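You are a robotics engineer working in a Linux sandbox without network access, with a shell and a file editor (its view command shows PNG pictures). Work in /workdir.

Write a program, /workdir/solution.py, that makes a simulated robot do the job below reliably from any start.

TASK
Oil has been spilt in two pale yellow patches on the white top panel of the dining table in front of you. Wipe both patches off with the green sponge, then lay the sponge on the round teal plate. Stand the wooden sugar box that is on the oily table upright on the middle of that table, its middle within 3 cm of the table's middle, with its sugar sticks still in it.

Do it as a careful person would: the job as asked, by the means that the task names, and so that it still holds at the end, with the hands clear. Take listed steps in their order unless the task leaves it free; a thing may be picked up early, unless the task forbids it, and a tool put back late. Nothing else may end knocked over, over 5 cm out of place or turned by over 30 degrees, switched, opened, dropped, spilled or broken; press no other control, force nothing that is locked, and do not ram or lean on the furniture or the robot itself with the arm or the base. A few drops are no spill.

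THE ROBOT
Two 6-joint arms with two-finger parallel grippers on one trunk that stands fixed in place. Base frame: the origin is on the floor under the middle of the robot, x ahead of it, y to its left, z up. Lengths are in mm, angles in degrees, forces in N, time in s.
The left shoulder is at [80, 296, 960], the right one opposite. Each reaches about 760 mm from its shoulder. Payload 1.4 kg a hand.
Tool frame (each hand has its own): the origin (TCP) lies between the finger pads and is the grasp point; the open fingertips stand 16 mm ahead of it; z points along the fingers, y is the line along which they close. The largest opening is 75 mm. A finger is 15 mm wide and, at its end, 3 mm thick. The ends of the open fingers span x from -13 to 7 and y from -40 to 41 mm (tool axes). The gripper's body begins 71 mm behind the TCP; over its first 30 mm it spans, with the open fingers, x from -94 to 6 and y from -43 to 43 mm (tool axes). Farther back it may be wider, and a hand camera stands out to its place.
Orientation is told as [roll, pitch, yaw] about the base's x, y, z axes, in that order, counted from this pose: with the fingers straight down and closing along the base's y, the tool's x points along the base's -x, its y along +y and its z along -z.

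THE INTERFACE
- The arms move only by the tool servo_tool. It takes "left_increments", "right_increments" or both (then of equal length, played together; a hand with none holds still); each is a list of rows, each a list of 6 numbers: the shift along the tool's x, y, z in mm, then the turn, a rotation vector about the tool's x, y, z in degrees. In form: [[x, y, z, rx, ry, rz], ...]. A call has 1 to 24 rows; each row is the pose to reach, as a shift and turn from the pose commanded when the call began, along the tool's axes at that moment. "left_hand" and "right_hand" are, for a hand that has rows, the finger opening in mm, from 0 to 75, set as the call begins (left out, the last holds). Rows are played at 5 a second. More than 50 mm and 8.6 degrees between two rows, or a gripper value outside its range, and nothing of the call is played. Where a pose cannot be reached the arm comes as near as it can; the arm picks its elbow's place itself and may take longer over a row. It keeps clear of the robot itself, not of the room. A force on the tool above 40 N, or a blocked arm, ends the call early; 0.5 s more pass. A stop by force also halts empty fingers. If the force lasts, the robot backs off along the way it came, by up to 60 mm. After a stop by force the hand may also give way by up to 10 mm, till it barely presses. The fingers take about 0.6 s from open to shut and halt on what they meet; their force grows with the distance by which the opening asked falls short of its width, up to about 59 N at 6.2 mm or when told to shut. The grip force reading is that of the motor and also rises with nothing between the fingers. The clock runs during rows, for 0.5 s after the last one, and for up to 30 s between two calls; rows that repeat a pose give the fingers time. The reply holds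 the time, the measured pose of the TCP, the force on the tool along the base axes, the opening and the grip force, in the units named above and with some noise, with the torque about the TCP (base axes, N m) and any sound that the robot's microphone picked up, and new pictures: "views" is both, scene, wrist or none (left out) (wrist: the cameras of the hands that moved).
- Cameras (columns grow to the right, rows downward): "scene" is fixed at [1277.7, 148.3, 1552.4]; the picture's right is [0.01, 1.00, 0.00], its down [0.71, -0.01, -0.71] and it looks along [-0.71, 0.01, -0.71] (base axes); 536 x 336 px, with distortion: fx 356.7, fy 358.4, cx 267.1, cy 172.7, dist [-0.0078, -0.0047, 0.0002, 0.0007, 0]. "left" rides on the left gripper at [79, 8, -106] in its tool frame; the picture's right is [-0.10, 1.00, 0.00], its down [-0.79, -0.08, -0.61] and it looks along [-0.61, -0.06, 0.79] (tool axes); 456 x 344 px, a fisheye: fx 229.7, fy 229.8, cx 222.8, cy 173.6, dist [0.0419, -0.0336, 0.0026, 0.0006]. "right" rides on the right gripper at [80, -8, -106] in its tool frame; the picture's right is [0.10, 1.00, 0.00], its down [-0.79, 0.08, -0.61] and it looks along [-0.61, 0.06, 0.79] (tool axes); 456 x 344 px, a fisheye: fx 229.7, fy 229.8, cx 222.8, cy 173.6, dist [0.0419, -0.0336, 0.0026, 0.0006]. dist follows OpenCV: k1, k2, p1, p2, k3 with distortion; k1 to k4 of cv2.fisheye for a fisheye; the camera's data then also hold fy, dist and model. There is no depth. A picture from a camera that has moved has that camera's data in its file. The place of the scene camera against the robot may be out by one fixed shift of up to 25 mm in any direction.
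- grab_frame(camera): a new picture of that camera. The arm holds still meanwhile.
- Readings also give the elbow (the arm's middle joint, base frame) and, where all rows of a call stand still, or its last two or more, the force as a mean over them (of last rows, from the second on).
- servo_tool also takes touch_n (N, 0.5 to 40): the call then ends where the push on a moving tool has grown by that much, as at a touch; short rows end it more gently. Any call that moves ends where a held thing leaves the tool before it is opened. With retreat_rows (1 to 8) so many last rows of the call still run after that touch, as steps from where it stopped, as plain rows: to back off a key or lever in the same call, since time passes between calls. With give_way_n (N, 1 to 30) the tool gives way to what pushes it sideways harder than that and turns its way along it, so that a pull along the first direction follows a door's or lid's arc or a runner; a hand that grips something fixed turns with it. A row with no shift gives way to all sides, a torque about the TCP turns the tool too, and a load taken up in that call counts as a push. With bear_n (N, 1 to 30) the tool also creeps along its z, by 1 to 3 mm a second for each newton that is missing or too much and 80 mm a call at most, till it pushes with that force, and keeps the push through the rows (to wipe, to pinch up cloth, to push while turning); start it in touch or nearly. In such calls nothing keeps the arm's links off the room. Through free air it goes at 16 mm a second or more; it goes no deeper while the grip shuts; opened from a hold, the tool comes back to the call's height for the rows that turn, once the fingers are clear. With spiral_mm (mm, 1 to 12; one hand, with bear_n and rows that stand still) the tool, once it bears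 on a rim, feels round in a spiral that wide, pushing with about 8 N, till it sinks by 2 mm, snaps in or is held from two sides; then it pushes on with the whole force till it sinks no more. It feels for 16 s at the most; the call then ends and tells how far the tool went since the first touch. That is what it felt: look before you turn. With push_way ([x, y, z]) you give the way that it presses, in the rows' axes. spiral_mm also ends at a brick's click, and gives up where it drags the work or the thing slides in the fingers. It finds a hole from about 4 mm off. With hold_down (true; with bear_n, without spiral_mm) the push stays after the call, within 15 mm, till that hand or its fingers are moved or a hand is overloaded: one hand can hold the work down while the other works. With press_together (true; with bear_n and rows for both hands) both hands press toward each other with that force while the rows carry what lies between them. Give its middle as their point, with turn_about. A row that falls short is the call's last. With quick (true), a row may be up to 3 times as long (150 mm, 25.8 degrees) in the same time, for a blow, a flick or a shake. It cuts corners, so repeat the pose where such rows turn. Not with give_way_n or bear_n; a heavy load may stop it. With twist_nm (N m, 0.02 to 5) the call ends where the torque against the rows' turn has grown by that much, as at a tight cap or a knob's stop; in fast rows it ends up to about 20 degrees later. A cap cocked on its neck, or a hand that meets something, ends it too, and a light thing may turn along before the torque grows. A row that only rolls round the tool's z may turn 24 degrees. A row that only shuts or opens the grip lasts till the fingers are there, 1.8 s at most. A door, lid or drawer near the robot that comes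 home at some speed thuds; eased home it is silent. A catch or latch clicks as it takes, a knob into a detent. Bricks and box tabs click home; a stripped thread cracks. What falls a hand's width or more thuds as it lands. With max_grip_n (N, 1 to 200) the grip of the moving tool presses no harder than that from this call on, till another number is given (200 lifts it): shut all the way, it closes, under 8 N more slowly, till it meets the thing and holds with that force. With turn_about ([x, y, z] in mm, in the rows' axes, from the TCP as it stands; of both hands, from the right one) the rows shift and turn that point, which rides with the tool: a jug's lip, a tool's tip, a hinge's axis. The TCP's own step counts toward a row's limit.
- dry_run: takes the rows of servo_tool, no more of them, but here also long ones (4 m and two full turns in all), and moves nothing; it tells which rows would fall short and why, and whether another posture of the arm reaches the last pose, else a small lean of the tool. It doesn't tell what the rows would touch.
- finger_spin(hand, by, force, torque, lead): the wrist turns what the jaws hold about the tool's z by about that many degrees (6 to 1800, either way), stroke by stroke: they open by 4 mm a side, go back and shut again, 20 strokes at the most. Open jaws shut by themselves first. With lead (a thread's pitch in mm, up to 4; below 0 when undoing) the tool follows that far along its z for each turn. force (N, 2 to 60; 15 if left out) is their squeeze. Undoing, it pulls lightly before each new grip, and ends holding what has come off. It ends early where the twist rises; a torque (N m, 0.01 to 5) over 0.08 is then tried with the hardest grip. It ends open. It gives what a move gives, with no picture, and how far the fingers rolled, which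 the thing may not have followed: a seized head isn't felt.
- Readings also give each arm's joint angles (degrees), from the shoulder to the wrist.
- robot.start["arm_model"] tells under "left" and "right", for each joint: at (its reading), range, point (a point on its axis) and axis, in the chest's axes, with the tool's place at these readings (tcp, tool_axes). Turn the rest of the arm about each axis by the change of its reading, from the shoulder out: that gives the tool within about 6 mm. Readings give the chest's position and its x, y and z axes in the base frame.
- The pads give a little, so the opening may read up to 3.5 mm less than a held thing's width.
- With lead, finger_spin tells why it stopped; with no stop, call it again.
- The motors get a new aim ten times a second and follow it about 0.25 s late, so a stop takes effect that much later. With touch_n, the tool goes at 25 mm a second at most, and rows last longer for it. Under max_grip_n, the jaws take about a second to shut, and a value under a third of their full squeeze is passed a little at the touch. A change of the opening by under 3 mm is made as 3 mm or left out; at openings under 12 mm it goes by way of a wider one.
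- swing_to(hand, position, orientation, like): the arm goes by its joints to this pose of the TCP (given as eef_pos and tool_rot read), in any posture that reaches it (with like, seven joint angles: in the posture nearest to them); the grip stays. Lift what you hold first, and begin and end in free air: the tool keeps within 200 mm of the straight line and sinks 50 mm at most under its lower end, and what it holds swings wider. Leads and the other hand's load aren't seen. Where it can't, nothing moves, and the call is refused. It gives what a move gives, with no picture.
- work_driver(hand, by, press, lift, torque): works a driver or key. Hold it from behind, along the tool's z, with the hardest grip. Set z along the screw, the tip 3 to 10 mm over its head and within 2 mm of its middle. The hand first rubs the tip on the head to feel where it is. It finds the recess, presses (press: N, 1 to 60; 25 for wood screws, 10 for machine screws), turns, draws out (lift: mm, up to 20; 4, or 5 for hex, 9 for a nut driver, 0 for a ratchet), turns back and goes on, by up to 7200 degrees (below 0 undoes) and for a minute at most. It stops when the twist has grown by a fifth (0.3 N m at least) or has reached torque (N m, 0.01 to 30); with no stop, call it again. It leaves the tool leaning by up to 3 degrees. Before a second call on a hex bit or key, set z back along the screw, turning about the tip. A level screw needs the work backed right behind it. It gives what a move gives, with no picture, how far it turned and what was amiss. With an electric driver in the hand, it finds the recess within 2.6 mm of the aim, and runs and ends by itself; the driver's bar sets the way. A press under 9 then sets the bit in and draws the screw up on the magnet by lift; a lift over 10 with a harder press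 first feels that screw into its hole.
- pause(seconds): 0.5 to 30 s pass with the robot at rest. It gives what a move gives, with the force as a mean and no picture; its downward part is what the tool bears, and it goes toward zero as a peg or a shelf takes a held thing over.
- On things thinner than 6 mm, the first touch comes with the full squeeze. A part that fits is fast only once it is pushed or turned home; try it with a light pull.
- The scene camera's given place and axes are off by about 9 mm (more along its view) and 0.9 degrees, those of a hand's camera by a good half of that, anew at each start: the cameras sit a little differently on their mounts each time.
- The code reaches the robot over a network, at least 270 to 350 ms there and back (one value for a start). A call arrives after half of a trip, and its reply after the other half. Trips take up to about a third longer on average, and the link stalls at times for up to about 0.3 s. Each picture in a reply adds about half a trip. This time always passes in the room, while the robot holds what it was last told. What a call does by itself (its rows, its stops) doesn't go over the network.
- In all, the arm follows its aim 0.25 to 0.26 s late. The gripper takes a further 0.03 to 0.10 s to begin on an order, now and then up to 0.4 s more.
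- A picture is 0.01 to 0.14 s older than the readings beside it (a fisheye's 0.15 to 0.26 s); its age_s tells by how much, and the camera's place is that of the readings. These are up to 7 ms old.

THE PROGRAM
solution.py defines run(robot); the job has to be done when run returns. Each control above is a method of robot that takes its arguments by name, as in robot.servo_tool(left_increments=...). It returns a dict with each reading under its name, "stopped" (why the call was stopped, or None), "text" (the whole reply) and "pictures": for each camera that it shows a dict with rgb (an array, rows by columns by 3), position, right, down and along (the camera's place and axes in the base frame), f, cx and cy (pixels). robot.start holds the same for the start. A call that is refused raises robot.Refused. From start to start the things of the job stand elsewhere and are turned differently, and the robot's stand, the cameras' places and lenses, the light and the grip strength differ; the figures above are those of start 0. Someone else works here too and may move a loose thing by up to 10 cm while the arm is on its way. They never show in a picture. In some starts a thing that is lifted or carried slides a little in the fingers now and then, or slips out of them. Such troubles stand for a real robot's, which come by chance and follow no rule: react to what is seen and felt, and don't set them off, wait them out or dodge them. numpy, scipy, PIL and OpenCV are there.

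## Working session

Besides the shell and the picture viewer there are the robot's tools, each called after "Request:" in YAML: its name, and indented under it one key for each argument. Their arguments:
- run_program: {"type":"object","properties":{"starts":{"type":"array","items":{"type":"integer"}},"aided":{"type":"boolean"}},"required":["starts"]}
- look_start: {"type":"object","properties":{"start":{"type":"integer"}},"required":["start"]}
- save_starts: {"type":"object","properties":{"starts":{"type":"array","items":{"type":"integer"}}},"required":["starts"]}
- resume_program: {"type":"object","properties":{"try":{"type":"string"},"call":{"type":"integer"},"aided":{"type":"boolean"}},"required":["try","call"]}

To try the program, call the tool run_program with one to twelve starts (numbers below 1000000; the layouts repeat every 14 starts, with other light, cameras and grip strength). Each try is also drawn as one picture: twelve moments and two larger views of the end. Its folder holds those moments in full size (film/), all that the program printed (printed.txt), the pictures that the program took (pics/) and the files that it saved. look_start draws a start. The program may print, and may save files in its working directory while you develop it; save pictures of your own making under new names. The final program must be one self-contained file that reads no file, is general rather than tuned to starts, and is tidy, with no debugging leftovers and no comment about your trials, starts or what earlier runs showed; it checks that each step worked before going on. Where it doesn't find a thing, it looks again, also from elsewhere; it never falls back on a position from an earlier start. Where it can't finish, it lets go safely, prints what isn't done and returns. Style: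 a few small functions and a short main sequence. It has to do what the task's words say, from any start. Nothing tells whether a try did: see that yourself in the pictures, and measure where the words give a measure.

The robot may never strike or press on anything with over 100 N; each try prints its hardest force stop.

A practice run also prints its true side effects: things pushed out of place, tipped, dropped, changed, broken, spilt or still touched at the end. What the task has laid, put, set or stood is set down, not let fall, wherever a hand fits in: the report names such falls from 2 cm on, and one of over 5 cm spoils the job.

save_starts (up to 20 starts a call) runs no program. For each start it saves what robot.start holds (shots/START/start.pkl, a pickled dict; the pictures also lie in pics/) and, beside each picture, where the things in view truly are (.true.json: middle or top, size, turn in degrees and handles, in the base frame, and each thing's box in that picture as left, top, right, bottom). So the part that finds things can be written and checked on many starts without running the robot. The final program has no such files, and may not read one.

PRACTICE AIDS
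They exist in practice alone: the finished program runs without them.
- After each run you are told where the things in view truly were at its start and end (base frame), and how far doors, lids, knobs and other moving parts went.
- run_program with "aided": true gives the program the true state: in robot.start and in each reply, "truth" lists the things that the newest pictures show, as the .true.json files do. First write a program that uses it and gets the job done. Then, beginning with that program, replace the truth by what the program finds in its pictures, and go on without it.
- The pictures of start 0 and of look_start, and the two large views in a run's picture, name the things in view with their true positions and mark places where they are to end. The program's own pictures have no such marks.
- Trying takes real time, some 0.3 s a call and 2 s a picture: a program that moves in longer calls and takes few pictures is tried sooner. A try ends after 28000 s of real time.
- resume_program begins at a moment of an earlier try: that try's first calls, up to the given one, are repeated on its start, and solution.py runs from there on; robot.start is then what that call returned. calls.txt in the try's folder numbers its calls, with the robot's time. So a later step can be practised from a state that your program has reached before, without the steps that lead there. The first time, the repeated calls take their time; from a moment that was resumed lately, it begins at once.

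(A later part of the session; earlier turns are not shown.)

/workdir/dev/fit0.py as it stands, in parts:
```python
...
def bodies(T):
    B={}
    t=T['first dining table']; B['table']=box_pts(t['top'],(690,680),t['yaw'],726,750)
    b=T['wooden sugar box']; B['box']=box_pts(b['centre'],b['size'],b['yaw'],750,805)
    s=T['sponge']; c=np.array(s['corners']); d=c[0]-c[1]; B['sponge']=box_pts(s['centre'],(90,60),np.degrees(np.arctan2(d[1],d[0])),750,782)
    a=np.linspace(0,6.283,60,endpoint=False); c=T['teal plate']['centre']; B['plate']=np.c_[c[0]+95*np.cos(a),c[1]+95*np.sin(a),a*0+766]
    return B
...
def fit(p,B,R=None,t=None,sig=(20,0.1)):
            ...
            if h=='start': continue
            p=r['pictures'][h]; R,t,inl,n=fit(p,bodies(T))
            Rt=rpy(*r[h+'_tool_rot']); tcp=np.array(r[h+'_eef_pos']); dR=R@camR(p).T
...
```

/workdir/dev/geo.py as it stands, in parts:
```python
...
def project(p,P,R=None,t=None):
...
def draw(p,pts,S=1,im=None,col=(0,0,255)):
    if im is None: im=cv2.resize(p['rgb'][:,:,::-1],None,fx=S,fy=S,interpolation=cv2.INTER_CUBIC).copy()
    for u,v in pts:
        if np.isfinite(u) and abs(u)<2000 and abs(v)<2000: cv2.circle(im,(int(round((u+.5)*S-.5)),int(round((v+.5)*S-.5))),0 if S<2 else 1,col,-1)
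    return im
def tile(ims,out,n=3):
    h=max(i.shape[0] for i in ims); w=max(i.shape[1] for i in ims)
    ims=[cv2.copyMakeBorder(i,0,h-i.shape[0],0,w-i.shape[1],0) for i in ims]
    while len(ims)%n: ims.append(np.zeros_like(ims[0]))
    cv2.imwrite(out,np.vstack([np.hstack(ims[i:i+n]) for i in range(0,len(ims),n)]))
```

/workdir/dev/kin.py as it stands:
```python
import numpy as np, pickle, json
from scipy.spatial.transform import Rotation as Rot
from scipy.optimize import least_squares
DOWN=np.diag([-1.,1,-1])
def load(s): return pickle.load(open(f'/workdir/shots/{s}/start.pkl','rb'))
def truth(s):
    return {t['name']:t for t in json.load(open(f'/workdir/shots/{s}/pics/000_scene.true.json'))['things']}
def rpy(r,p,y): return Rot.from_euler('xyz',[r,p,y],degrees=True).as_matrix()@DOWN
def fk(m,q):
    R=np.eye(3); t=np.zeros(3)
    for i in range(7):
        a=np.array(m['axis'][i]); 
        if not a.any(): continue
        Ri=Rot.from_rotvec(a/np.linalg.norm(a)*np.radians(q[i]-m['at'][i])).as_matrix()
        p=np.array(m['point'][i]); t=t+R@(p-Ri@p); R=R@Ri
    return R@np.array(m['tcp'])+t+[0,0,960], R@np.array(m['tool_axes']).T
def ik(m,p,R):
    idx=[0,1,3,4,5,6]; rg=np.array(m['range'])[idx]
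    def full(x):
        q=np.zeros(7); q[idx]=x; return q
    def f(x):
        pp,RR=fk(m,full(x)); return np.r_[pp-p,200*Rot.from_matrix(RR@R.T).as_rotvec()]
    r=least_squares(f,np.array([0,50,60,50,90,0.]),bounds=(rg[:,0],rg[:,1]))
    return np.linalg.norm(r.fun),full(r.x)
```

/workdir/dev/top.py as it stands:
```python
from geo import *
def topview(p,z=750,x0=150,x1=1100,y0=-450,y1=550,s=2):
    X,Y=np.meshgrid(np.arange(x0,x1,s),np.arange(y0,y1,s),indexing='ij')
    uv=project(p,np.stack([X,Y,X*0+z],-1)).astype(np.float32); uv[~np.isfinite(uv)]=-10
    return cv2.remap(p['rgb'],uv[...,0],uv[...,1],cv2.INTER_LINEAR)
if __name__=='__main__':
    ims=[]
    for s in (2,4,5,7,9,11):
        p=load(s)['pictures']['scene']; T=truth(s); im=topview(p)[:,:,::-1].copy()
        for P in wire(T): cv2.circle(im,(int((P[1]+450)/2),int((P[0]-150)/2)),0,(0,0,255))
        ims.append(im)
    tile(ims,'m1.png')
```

View /workdir/dev/m1.png

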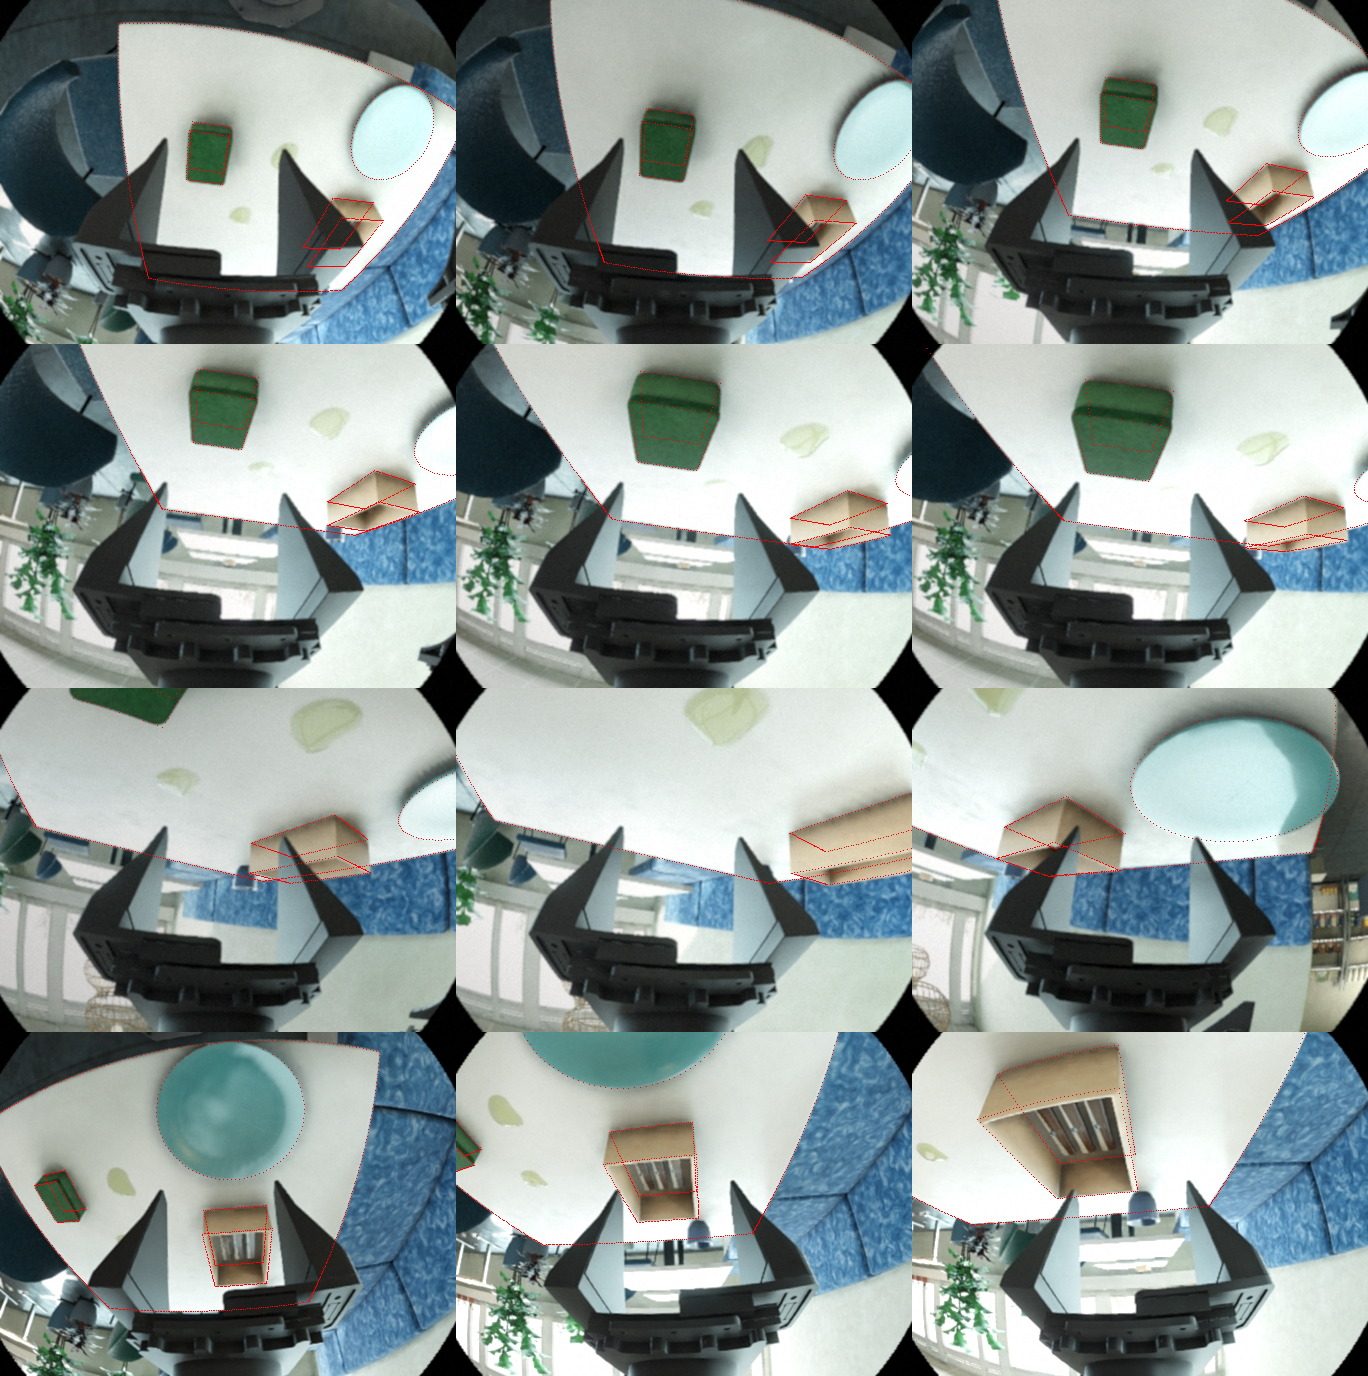

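Request:
save_starts:
  starts: [20,21,22,23,24,25,26,27,28,29,30,31,32,33,34,35,36,37,38,39]

```text
shots/20: start.pkl, pics/000_scene.true.json, pics/000_right.true.json, pics/000_left.true.json
shots/21: start.pkl, pics/000_scene.true.json, pics/000_right.true.json, pics/000_left.true.json
shots/22: start.pkl, pics/000_scene.true.json, pics/000_right.true.json, pics/000_left.true.json
shots/23: start.pkl, pics/000_scene.true.json, pics/000_right.true.json, pics/000_left.true.json
shots/24: start.pkl, pics/000_scene.true.json, pics/000_right.true.json, pics/000_left.true.json
shots/25: start.pkl, pics/000_scene.true.json, pics/000_right.true.json, pics/000_left.true.json
shots/26: start.pkl, pics/000_scene.true.json, pics/000_right.true.json, pics/000_left.true.json
shots/27: start.pkl, pics/000_scene.true.json, pics/000_right.true.json, pics/000_left.true.json
shots/28: start.pkl, pics/000_scene.true.json, pics/000_right.true.json, pics/000_left.true.json
shots/29: start.pkl, pics/000_scene.true.json, pics/000_right.true.json, pics/000_left.true.json
shots/30: start.pkl, pics/000_scene.true.json, pics/000_right.true.json, pics/000_left.true.json
shots/31: start.pkl, pics/000_scene.true.json, pics/000_right.true.json, pics/000_left.true.json
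shots/32: start.pkl, pics/000_scene.true.json, pics/000_right.true.json, pics/000_left.true.json
shots/33: start.pkl, pics/000_scene.true.json, pics/000_right.true.json, pics/000_left.true.json
shots/34: start.pkl, pics/000_scene.true.json, pics/000_right.true.json, pics/000_left.true.json
shots/35: start.pkl, pics/000_scene.true.json, pics/000_right.true.json, pics/000_left.true.json
shots/36: start.pkl, pics/000_scene.true.json, pics/000_right.true.json, pics/000_left.true.json
shots/37: start.pkl, pics/000_scene.true.json, pics/000_right.true.json, pics/000_left.true.json
shots/38: start.pkl, pics/000_scene.true.json, pics/000_right.true.json, pics/000_left.true.json
shots/39: start.pkl, pics/000_scene.true.json, pics/000_right.true.json, pics/000_left.true.json
```

Request:
save_starts:
  starts: [40,41,42,43,44,45,46,47,48,49,50,51,52,53,54,55,56,57,58,59]

```text
shots/40: start.pkl, pics/000_scene.true.json, pics/000_right.true.json, pics/000_left.true.json
shots/41: start.pkl, pics/000_scene.true.json, pics/000_right.true.json, pics/000_left.true.json
shots/42: start.pkl, pics/000_scene.true.json, pics/000_right.true.json, pics/000_left.true.json
shots/43: start.pkl, pics/000_scene.true.json, pics/000_right.true.json, pics/000_left.true.json
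shots/44: start.pkl, pics/000_scene.true.json, pics/000_right.true.json, pics/000_left.true.json
shots/45: start.pkl, pics/000_scene.true.json, pics/000_right.true.json, pics/000_left.true.json
shots/46: start.pkl, pics/000_scene.true.json, pics/000_right.true.json, pics/000_left.true.json
shots/47: start.pkl, pics/000_scene.true.json, pics/000_right.true.json, pics/000_left.true.json
shots/48: start.pkl, pics/000_scene.true.json, pics/000_right.true.json, pics/000_left.true.json
shots/49: start.pkl, pics/000_scene.true.json, pics/000_right.true.json, pics/000_left.true.json
shots/50: start.pkl, pics/000_scene.true.json, pics/000_right.true.json, pics/000_left.true.json
shots/51: start.pkl, pics/000_scene.true.json, pics/000_right.true.json, pics/000_left.true.json
shots/52: start.pkl, pics/000_scene.true.json, pics/000_right.true.json, pics/000_left.true.json
shots/53: start.pkl, pics/000_scene.true.json, pics/000_right.true.json, pics/000_left.true.json
shots/54: start.pkl, pics/000_scene.true.json, pics/000_right.true.json, pics/000_left.true.json
shots/55: start.pkl, pics/000_scene.true.json, pics/000_right.true.json, pics/000_left.true.json
shots/56: start.pkl, pics/000_scene.true.json, pics/000_right.true.json, pics/000_left.true.json
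shots/57: start.pkl, pics/000_scene.true.json, pics/000_right.true.json, pics/000_left.true.json
shots/58: start.pkl, pics/000_scene.true.json, pics/000_right.true.json, pics/000_left.true.json
shots/59: start.pkl, pics/000_scene.true.json, pics/000_right.true.json, pics/000_left.true.json
```

```bash
cd /workdir/dev; python3 - <<'E'
from geo import *
for k,rg in enumerate((range(20,40),range(40,60))):
    ims=[]
    for s in rg:
        im=cv2.resize(load(s)['pictures']['scene']['rgb'][:,:,::-1],None,fx=.75,fy=.75,interpolation=cv2.INTER_AREA); cv2.putText(im,str(s),(5,20),0,0.7,(0,0,255),2); ims.append(im)
    tile(ims,f'm{k+1}.png',4)
E
```

```text
(no output)
```

View /workdir/dev/m1.png

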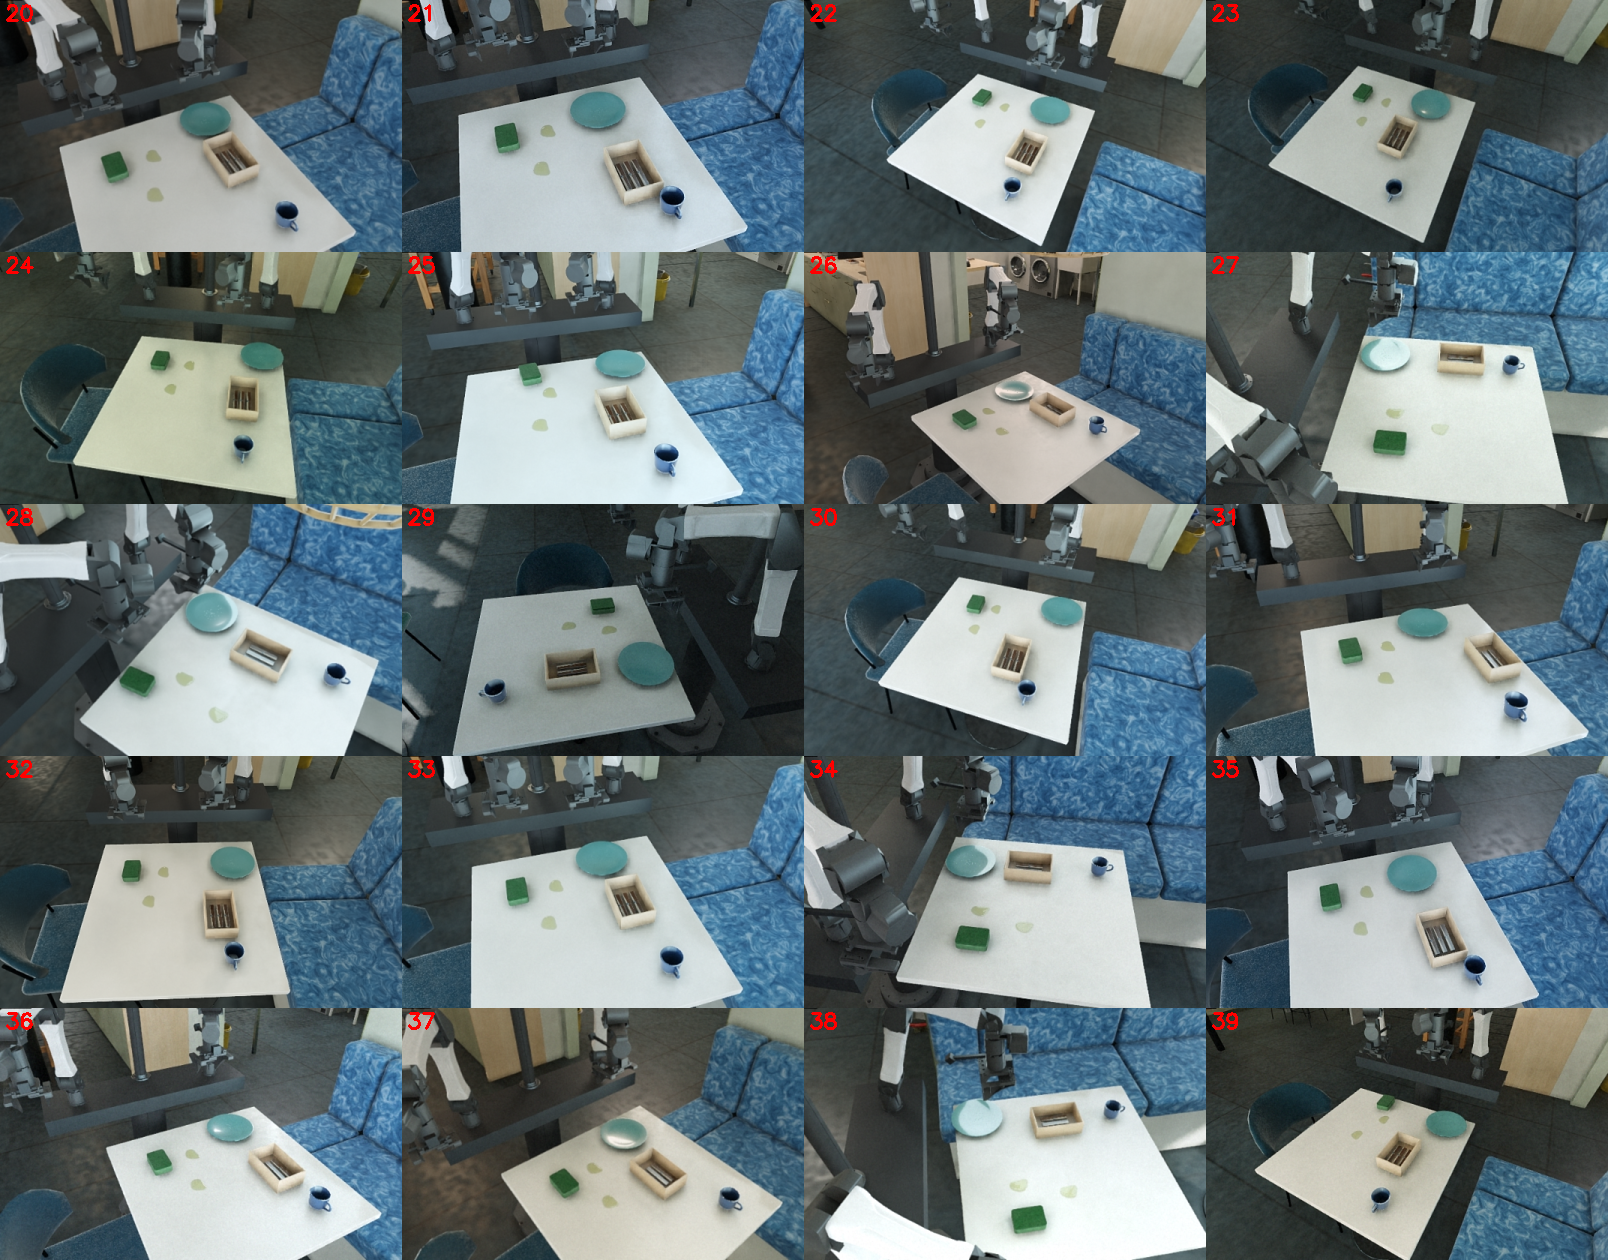

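View /workdir/dev/m2.png

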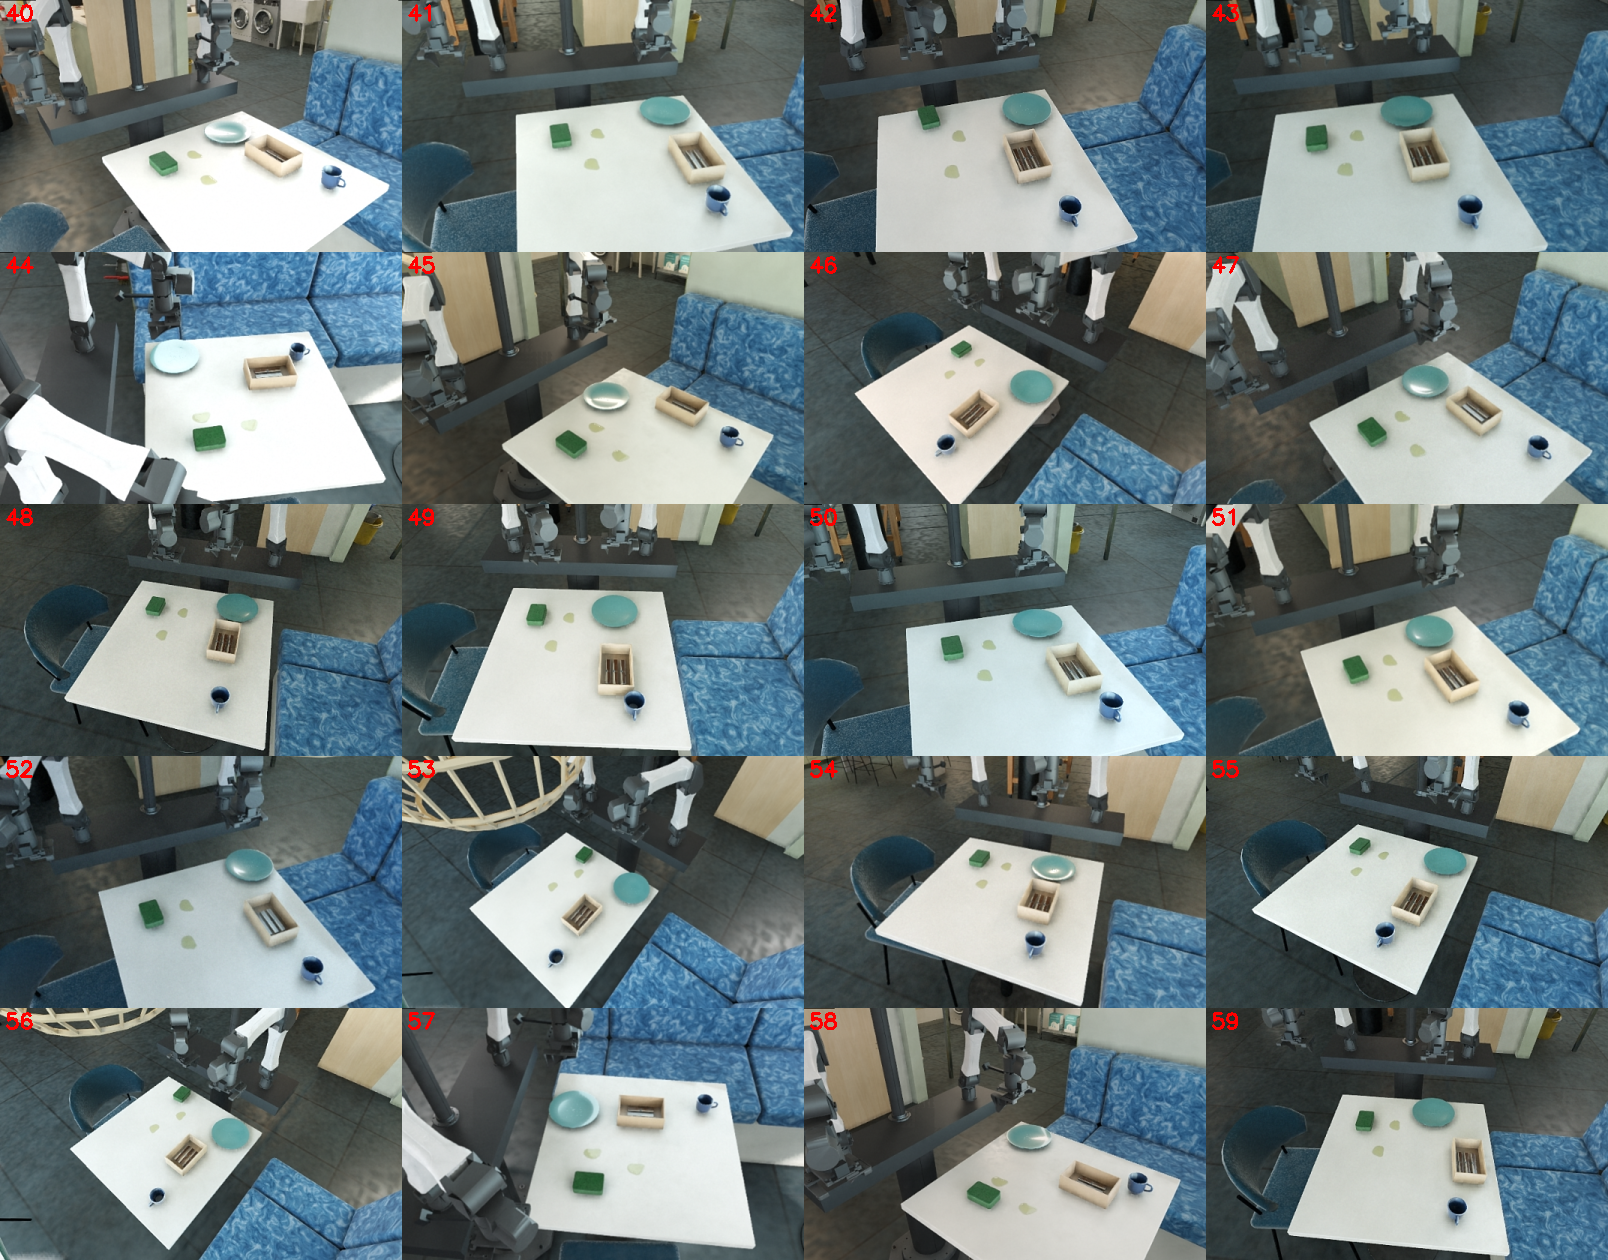

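```bash
cd /workdir/dev; python3 - <<'E'
from geo import *
ims=[]
for s,h in ((6,'right'),(7,'right'),(8,'right'),(0,'left'),(4,'left'),(7,'left')):
    d=load(s); p=d['pictures'][h]; R=rpy(*d[h+'_tool_rot']); t=np.array(d[h+'_eef_pos'])
    print(s,h,(R.T@(p['position']-t)).round(1),(R.T@p['along']).round(3),(R.T@p['right']).round(3),p['f'],p['cx'],p['cy'],p['dist'])
    pts=[]
    for sg in(-1,1):
        for x in(-13,7):
            for y in (37.5,40.5): pts.append([x,sg*y,16])
        for z in range(-70,16,10): pts.append([7,sg*37.5,z])
    im=draw(p,project(p,np.array(pts)@R.T+t),S=3)
    ims.append(im[330:930,180:1180])
tile(ims,'m1.png',2)
E
```

```text
6 right [  79.6   -8.4 -107.2] [-0.61   0.061  0.79 ] [ 0.097  0.995 -0.002] 229.7 222.8 173.6 [ 0.0419 -0.0336  0.0026  0.0006]
7 right [  79.8   -7.6 -107.1] [-0.61  0.06  0.79] [0.097 0.995 0.   ] 229.7 222.8 173.6 [ 0.0419 -0.0336  0.0026  0.0006]
8 right [  79.3   -8.3 -107.6] [-0.61   0.059  0.79 ] [0.097 0.995 0.   ] 229.7 222.8 173.6 [ 0.0419 -0.0336  0.0026  0.0006]
0 left [  79.9    7.2 -105.4] [-0.609 -0.059  0.791] [-0.097  0.995 -0.   ] 229.7 222.8 173.6 [ 0.0419 -0.0336  0.0026  0.0006]
4 left [  78.9    8.  -105.9] [-0.609 -0.06   0.791] [-0.099  0.995  0.   ] 229.7 222.8 173.6 [ 0.0419 -0.0336  0.0026  0.0006]
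7 left [  79.8    7.4 -105.9] [-0.61  -0.061  0.79 ] [-0.098  0.995  0.001] 229.7 222.8 173.6 [ 0.0419 -0.0336  0.0026  0.0006]
```

View /workdir/dev/m1.png

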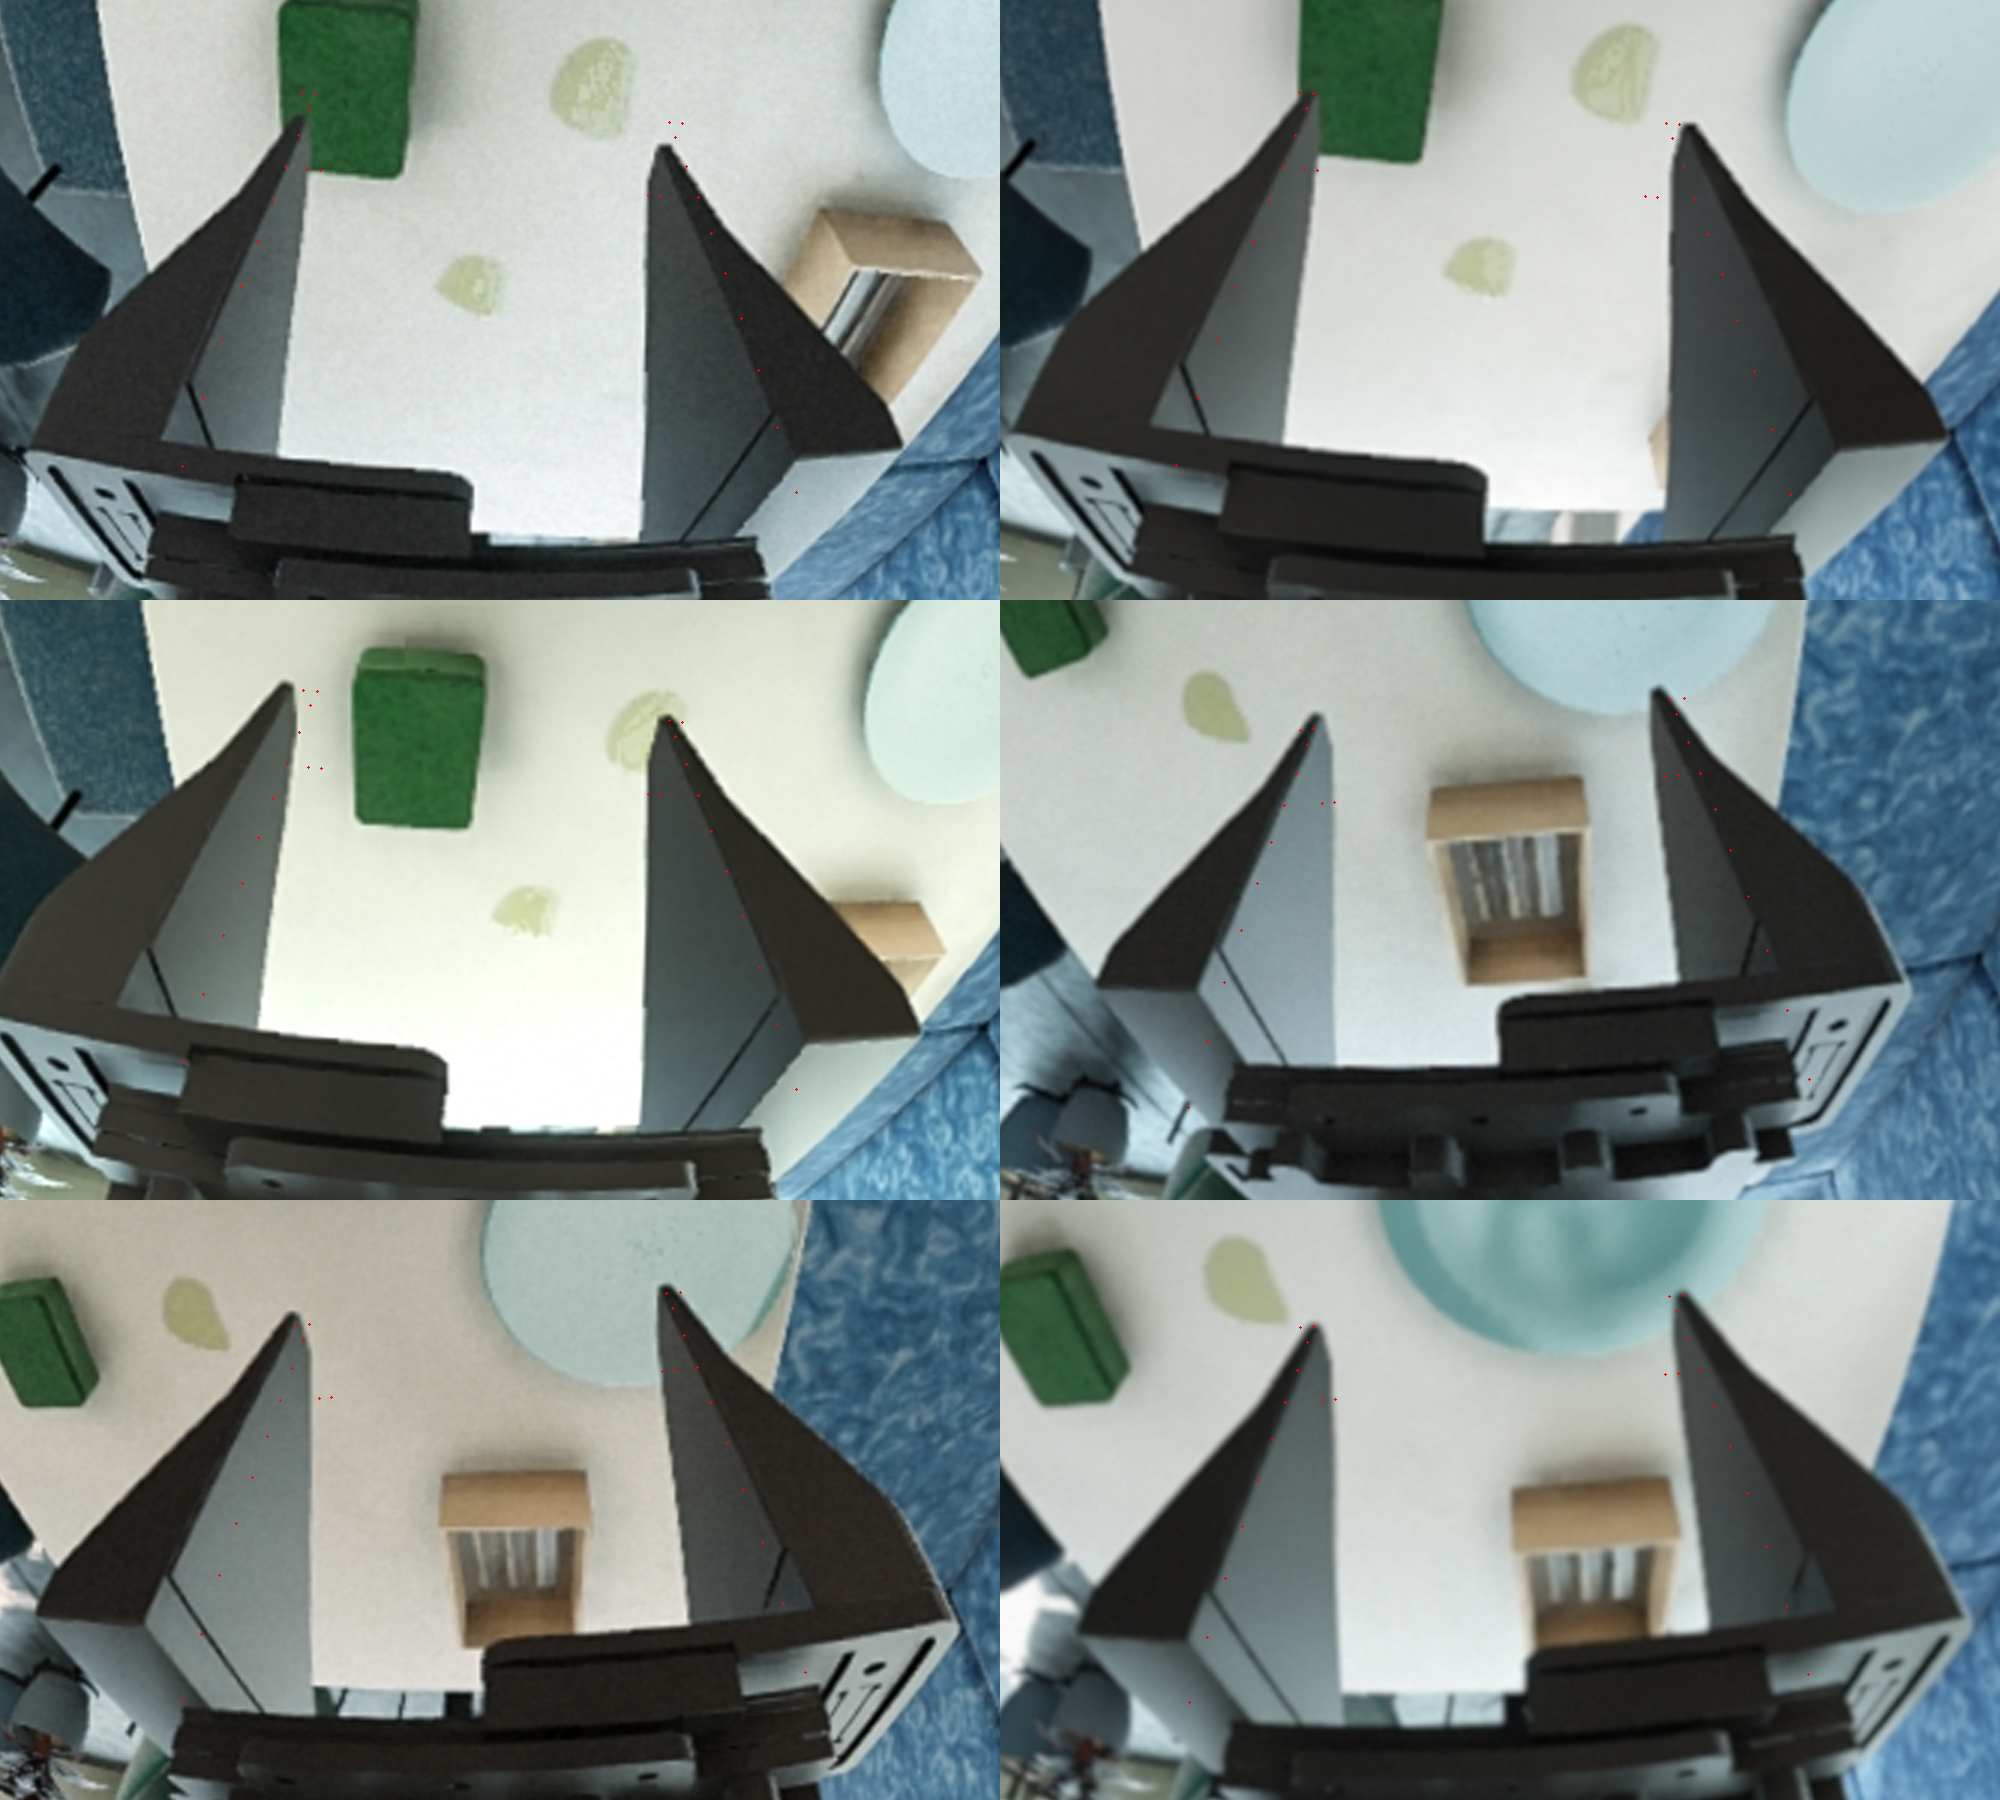

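```bash
cd /workdir/dev; cat > reg_all.py <<'E'
from fit0 import *
out={}
for s in range(60):
    for cam in ('scene','left','right'):
        p=load(s)['pictures'][cam]; T=truth(s)
        R,t,inl,n=fit(p,bodies(T),sig=(30,.03) if cam=='scene' else (15,.1))
        out[s,cam]=(R,t,inl)
pickle.dump(out,open('reg_all.pkl','wb'))
print(sorted((round(v[2],2),k) for k,v in out.items())[:12])
E
time python3 reg_all.py
cat > colours.py <<'E'
from fit0 import *
from top import topview
reg=pickle.load(open('reg_all.pkl','rb'))
def chroma(s,cam):
    p=dict(load(s)['pictures'][cam]); R,t,_=reg[s,cam]; p['right'],p['down'],p['along']=R.T; p['position']=t
    c=truth(s)['first dining table']['top']
    im=topview(p,x0=c[0]-360,x1=c[0]+360,y0=c[1]-360,y1=c[1]+360,s=3).astype(float)
    g=im.sum(2); w=np.median(im[g>np.percentile(g,60)*.9],0)
    return im,w
import sys
cam=sys.argv[1]; ims=[]
for s in map(int,sys.argv[2:]):
    im,w=chroma(s,cam); n=cv2.GaussianBlur(im,(0,0),.8)/w; L=np.log(n+.05); 
    a=L[...,0]-L[...,1]; b=L[...,2]-L[...,1]
    v=np.dstack([128+b*500,a*0+128,128+a*500]).clip(0,255).astype(np.uint8)
    o=np.hstack([(n*200).clip(0,255).astype(np.uint8)[:,:,::-1],v]); cv2.putText(o,f'{s} {w.round()}',(5,15),0,0.45,(0,0,255),1); ims.append(o)
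tile(ims,'m1.png',3)
E
python3 colours.py scene 0 9 24 25 26 27 28 29 34 37 38 40 44 45 46
```

```text
[(np.float64(0.67), (48, 'right')), (np.float64(0.69), (32, 'right')), (np.float64(0.7), (7, 'right')), (np.float64(0.7), (35, 'right')), (np.float64(0.7), (53, 'left')), (np.float64(0.71), (17, 'left')), (np.float64(0.72), (32, 'left')), (np.float64(0.73), (3, 'right')), (np.float64(0.73), (42, 'left')), (np.float64(0.73), (55, 'right')), (np.float64(0.73), (58, 'left')), (np.float64(0.74), (3, 'left'))]
real	0m20.741s
user	0m19.672s
sys	0m0.860s
```

View /workdir/dev/m1.png

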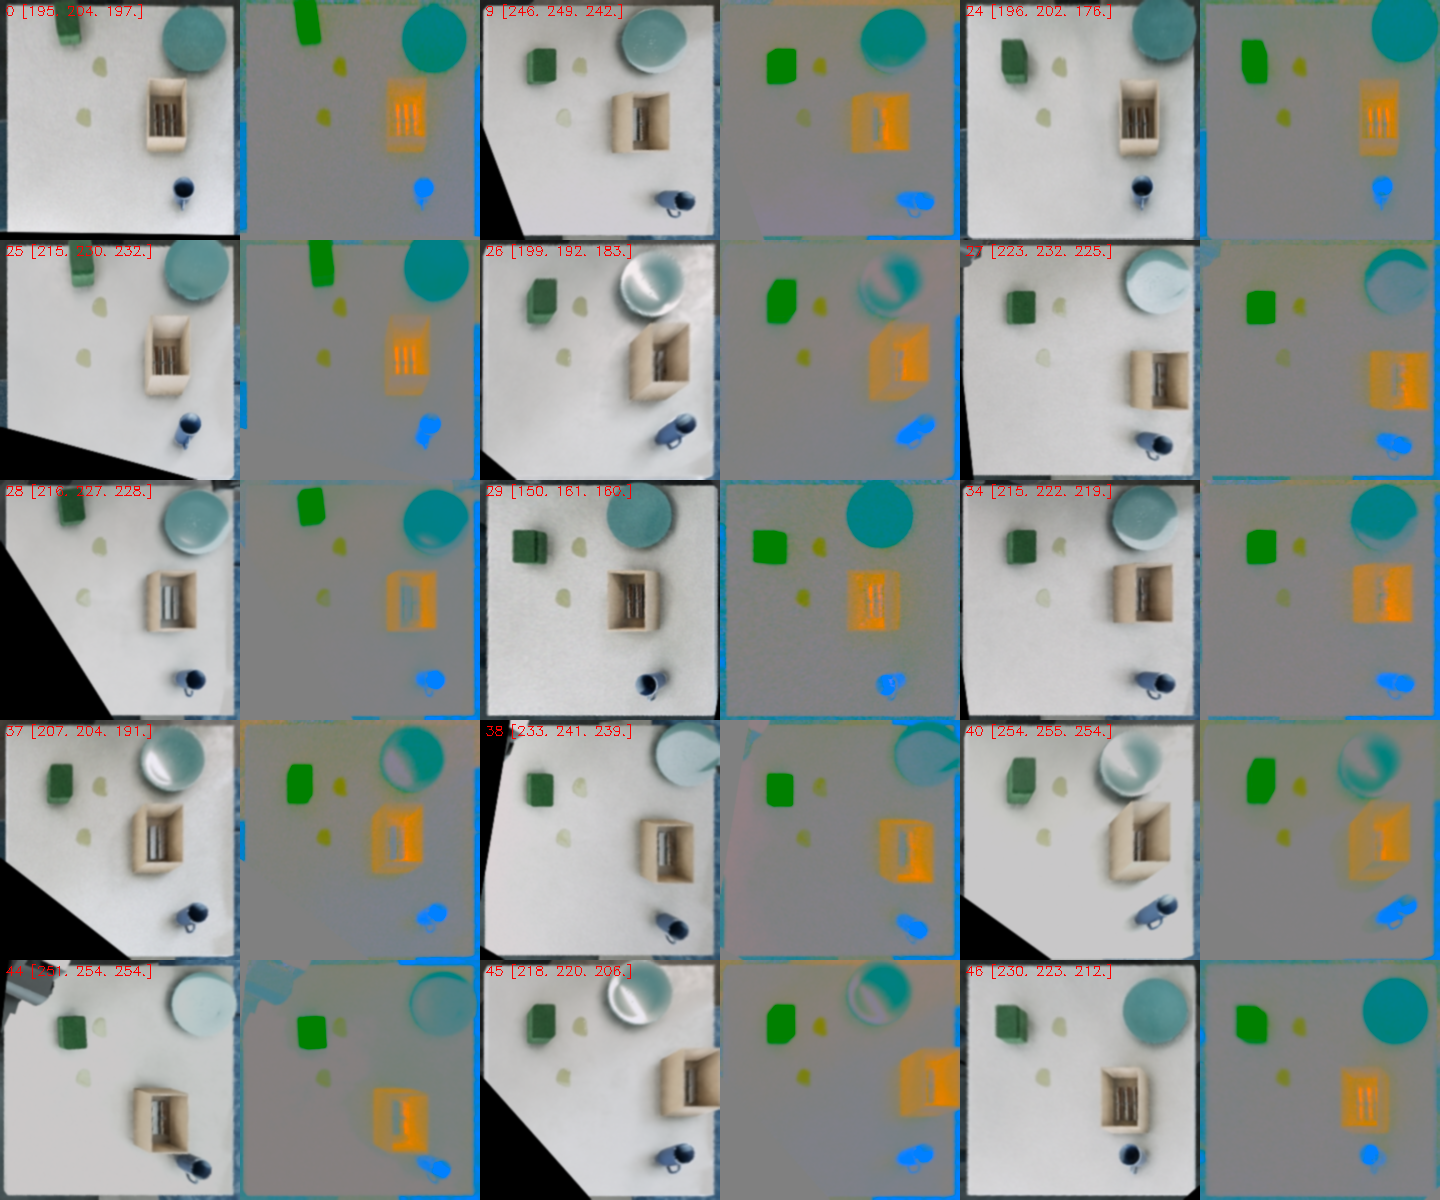

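```bash
cd /workdir/dev; python3 colours.py left 0 9 24 25 26 27 28 29 34 37 38 40 44 45 46; cp m1.png m2.png;  python3 colours.py right 2 6 7 8 11 14 18 20 21 25 28 32 33 35 42
```

```text
(no output)
```

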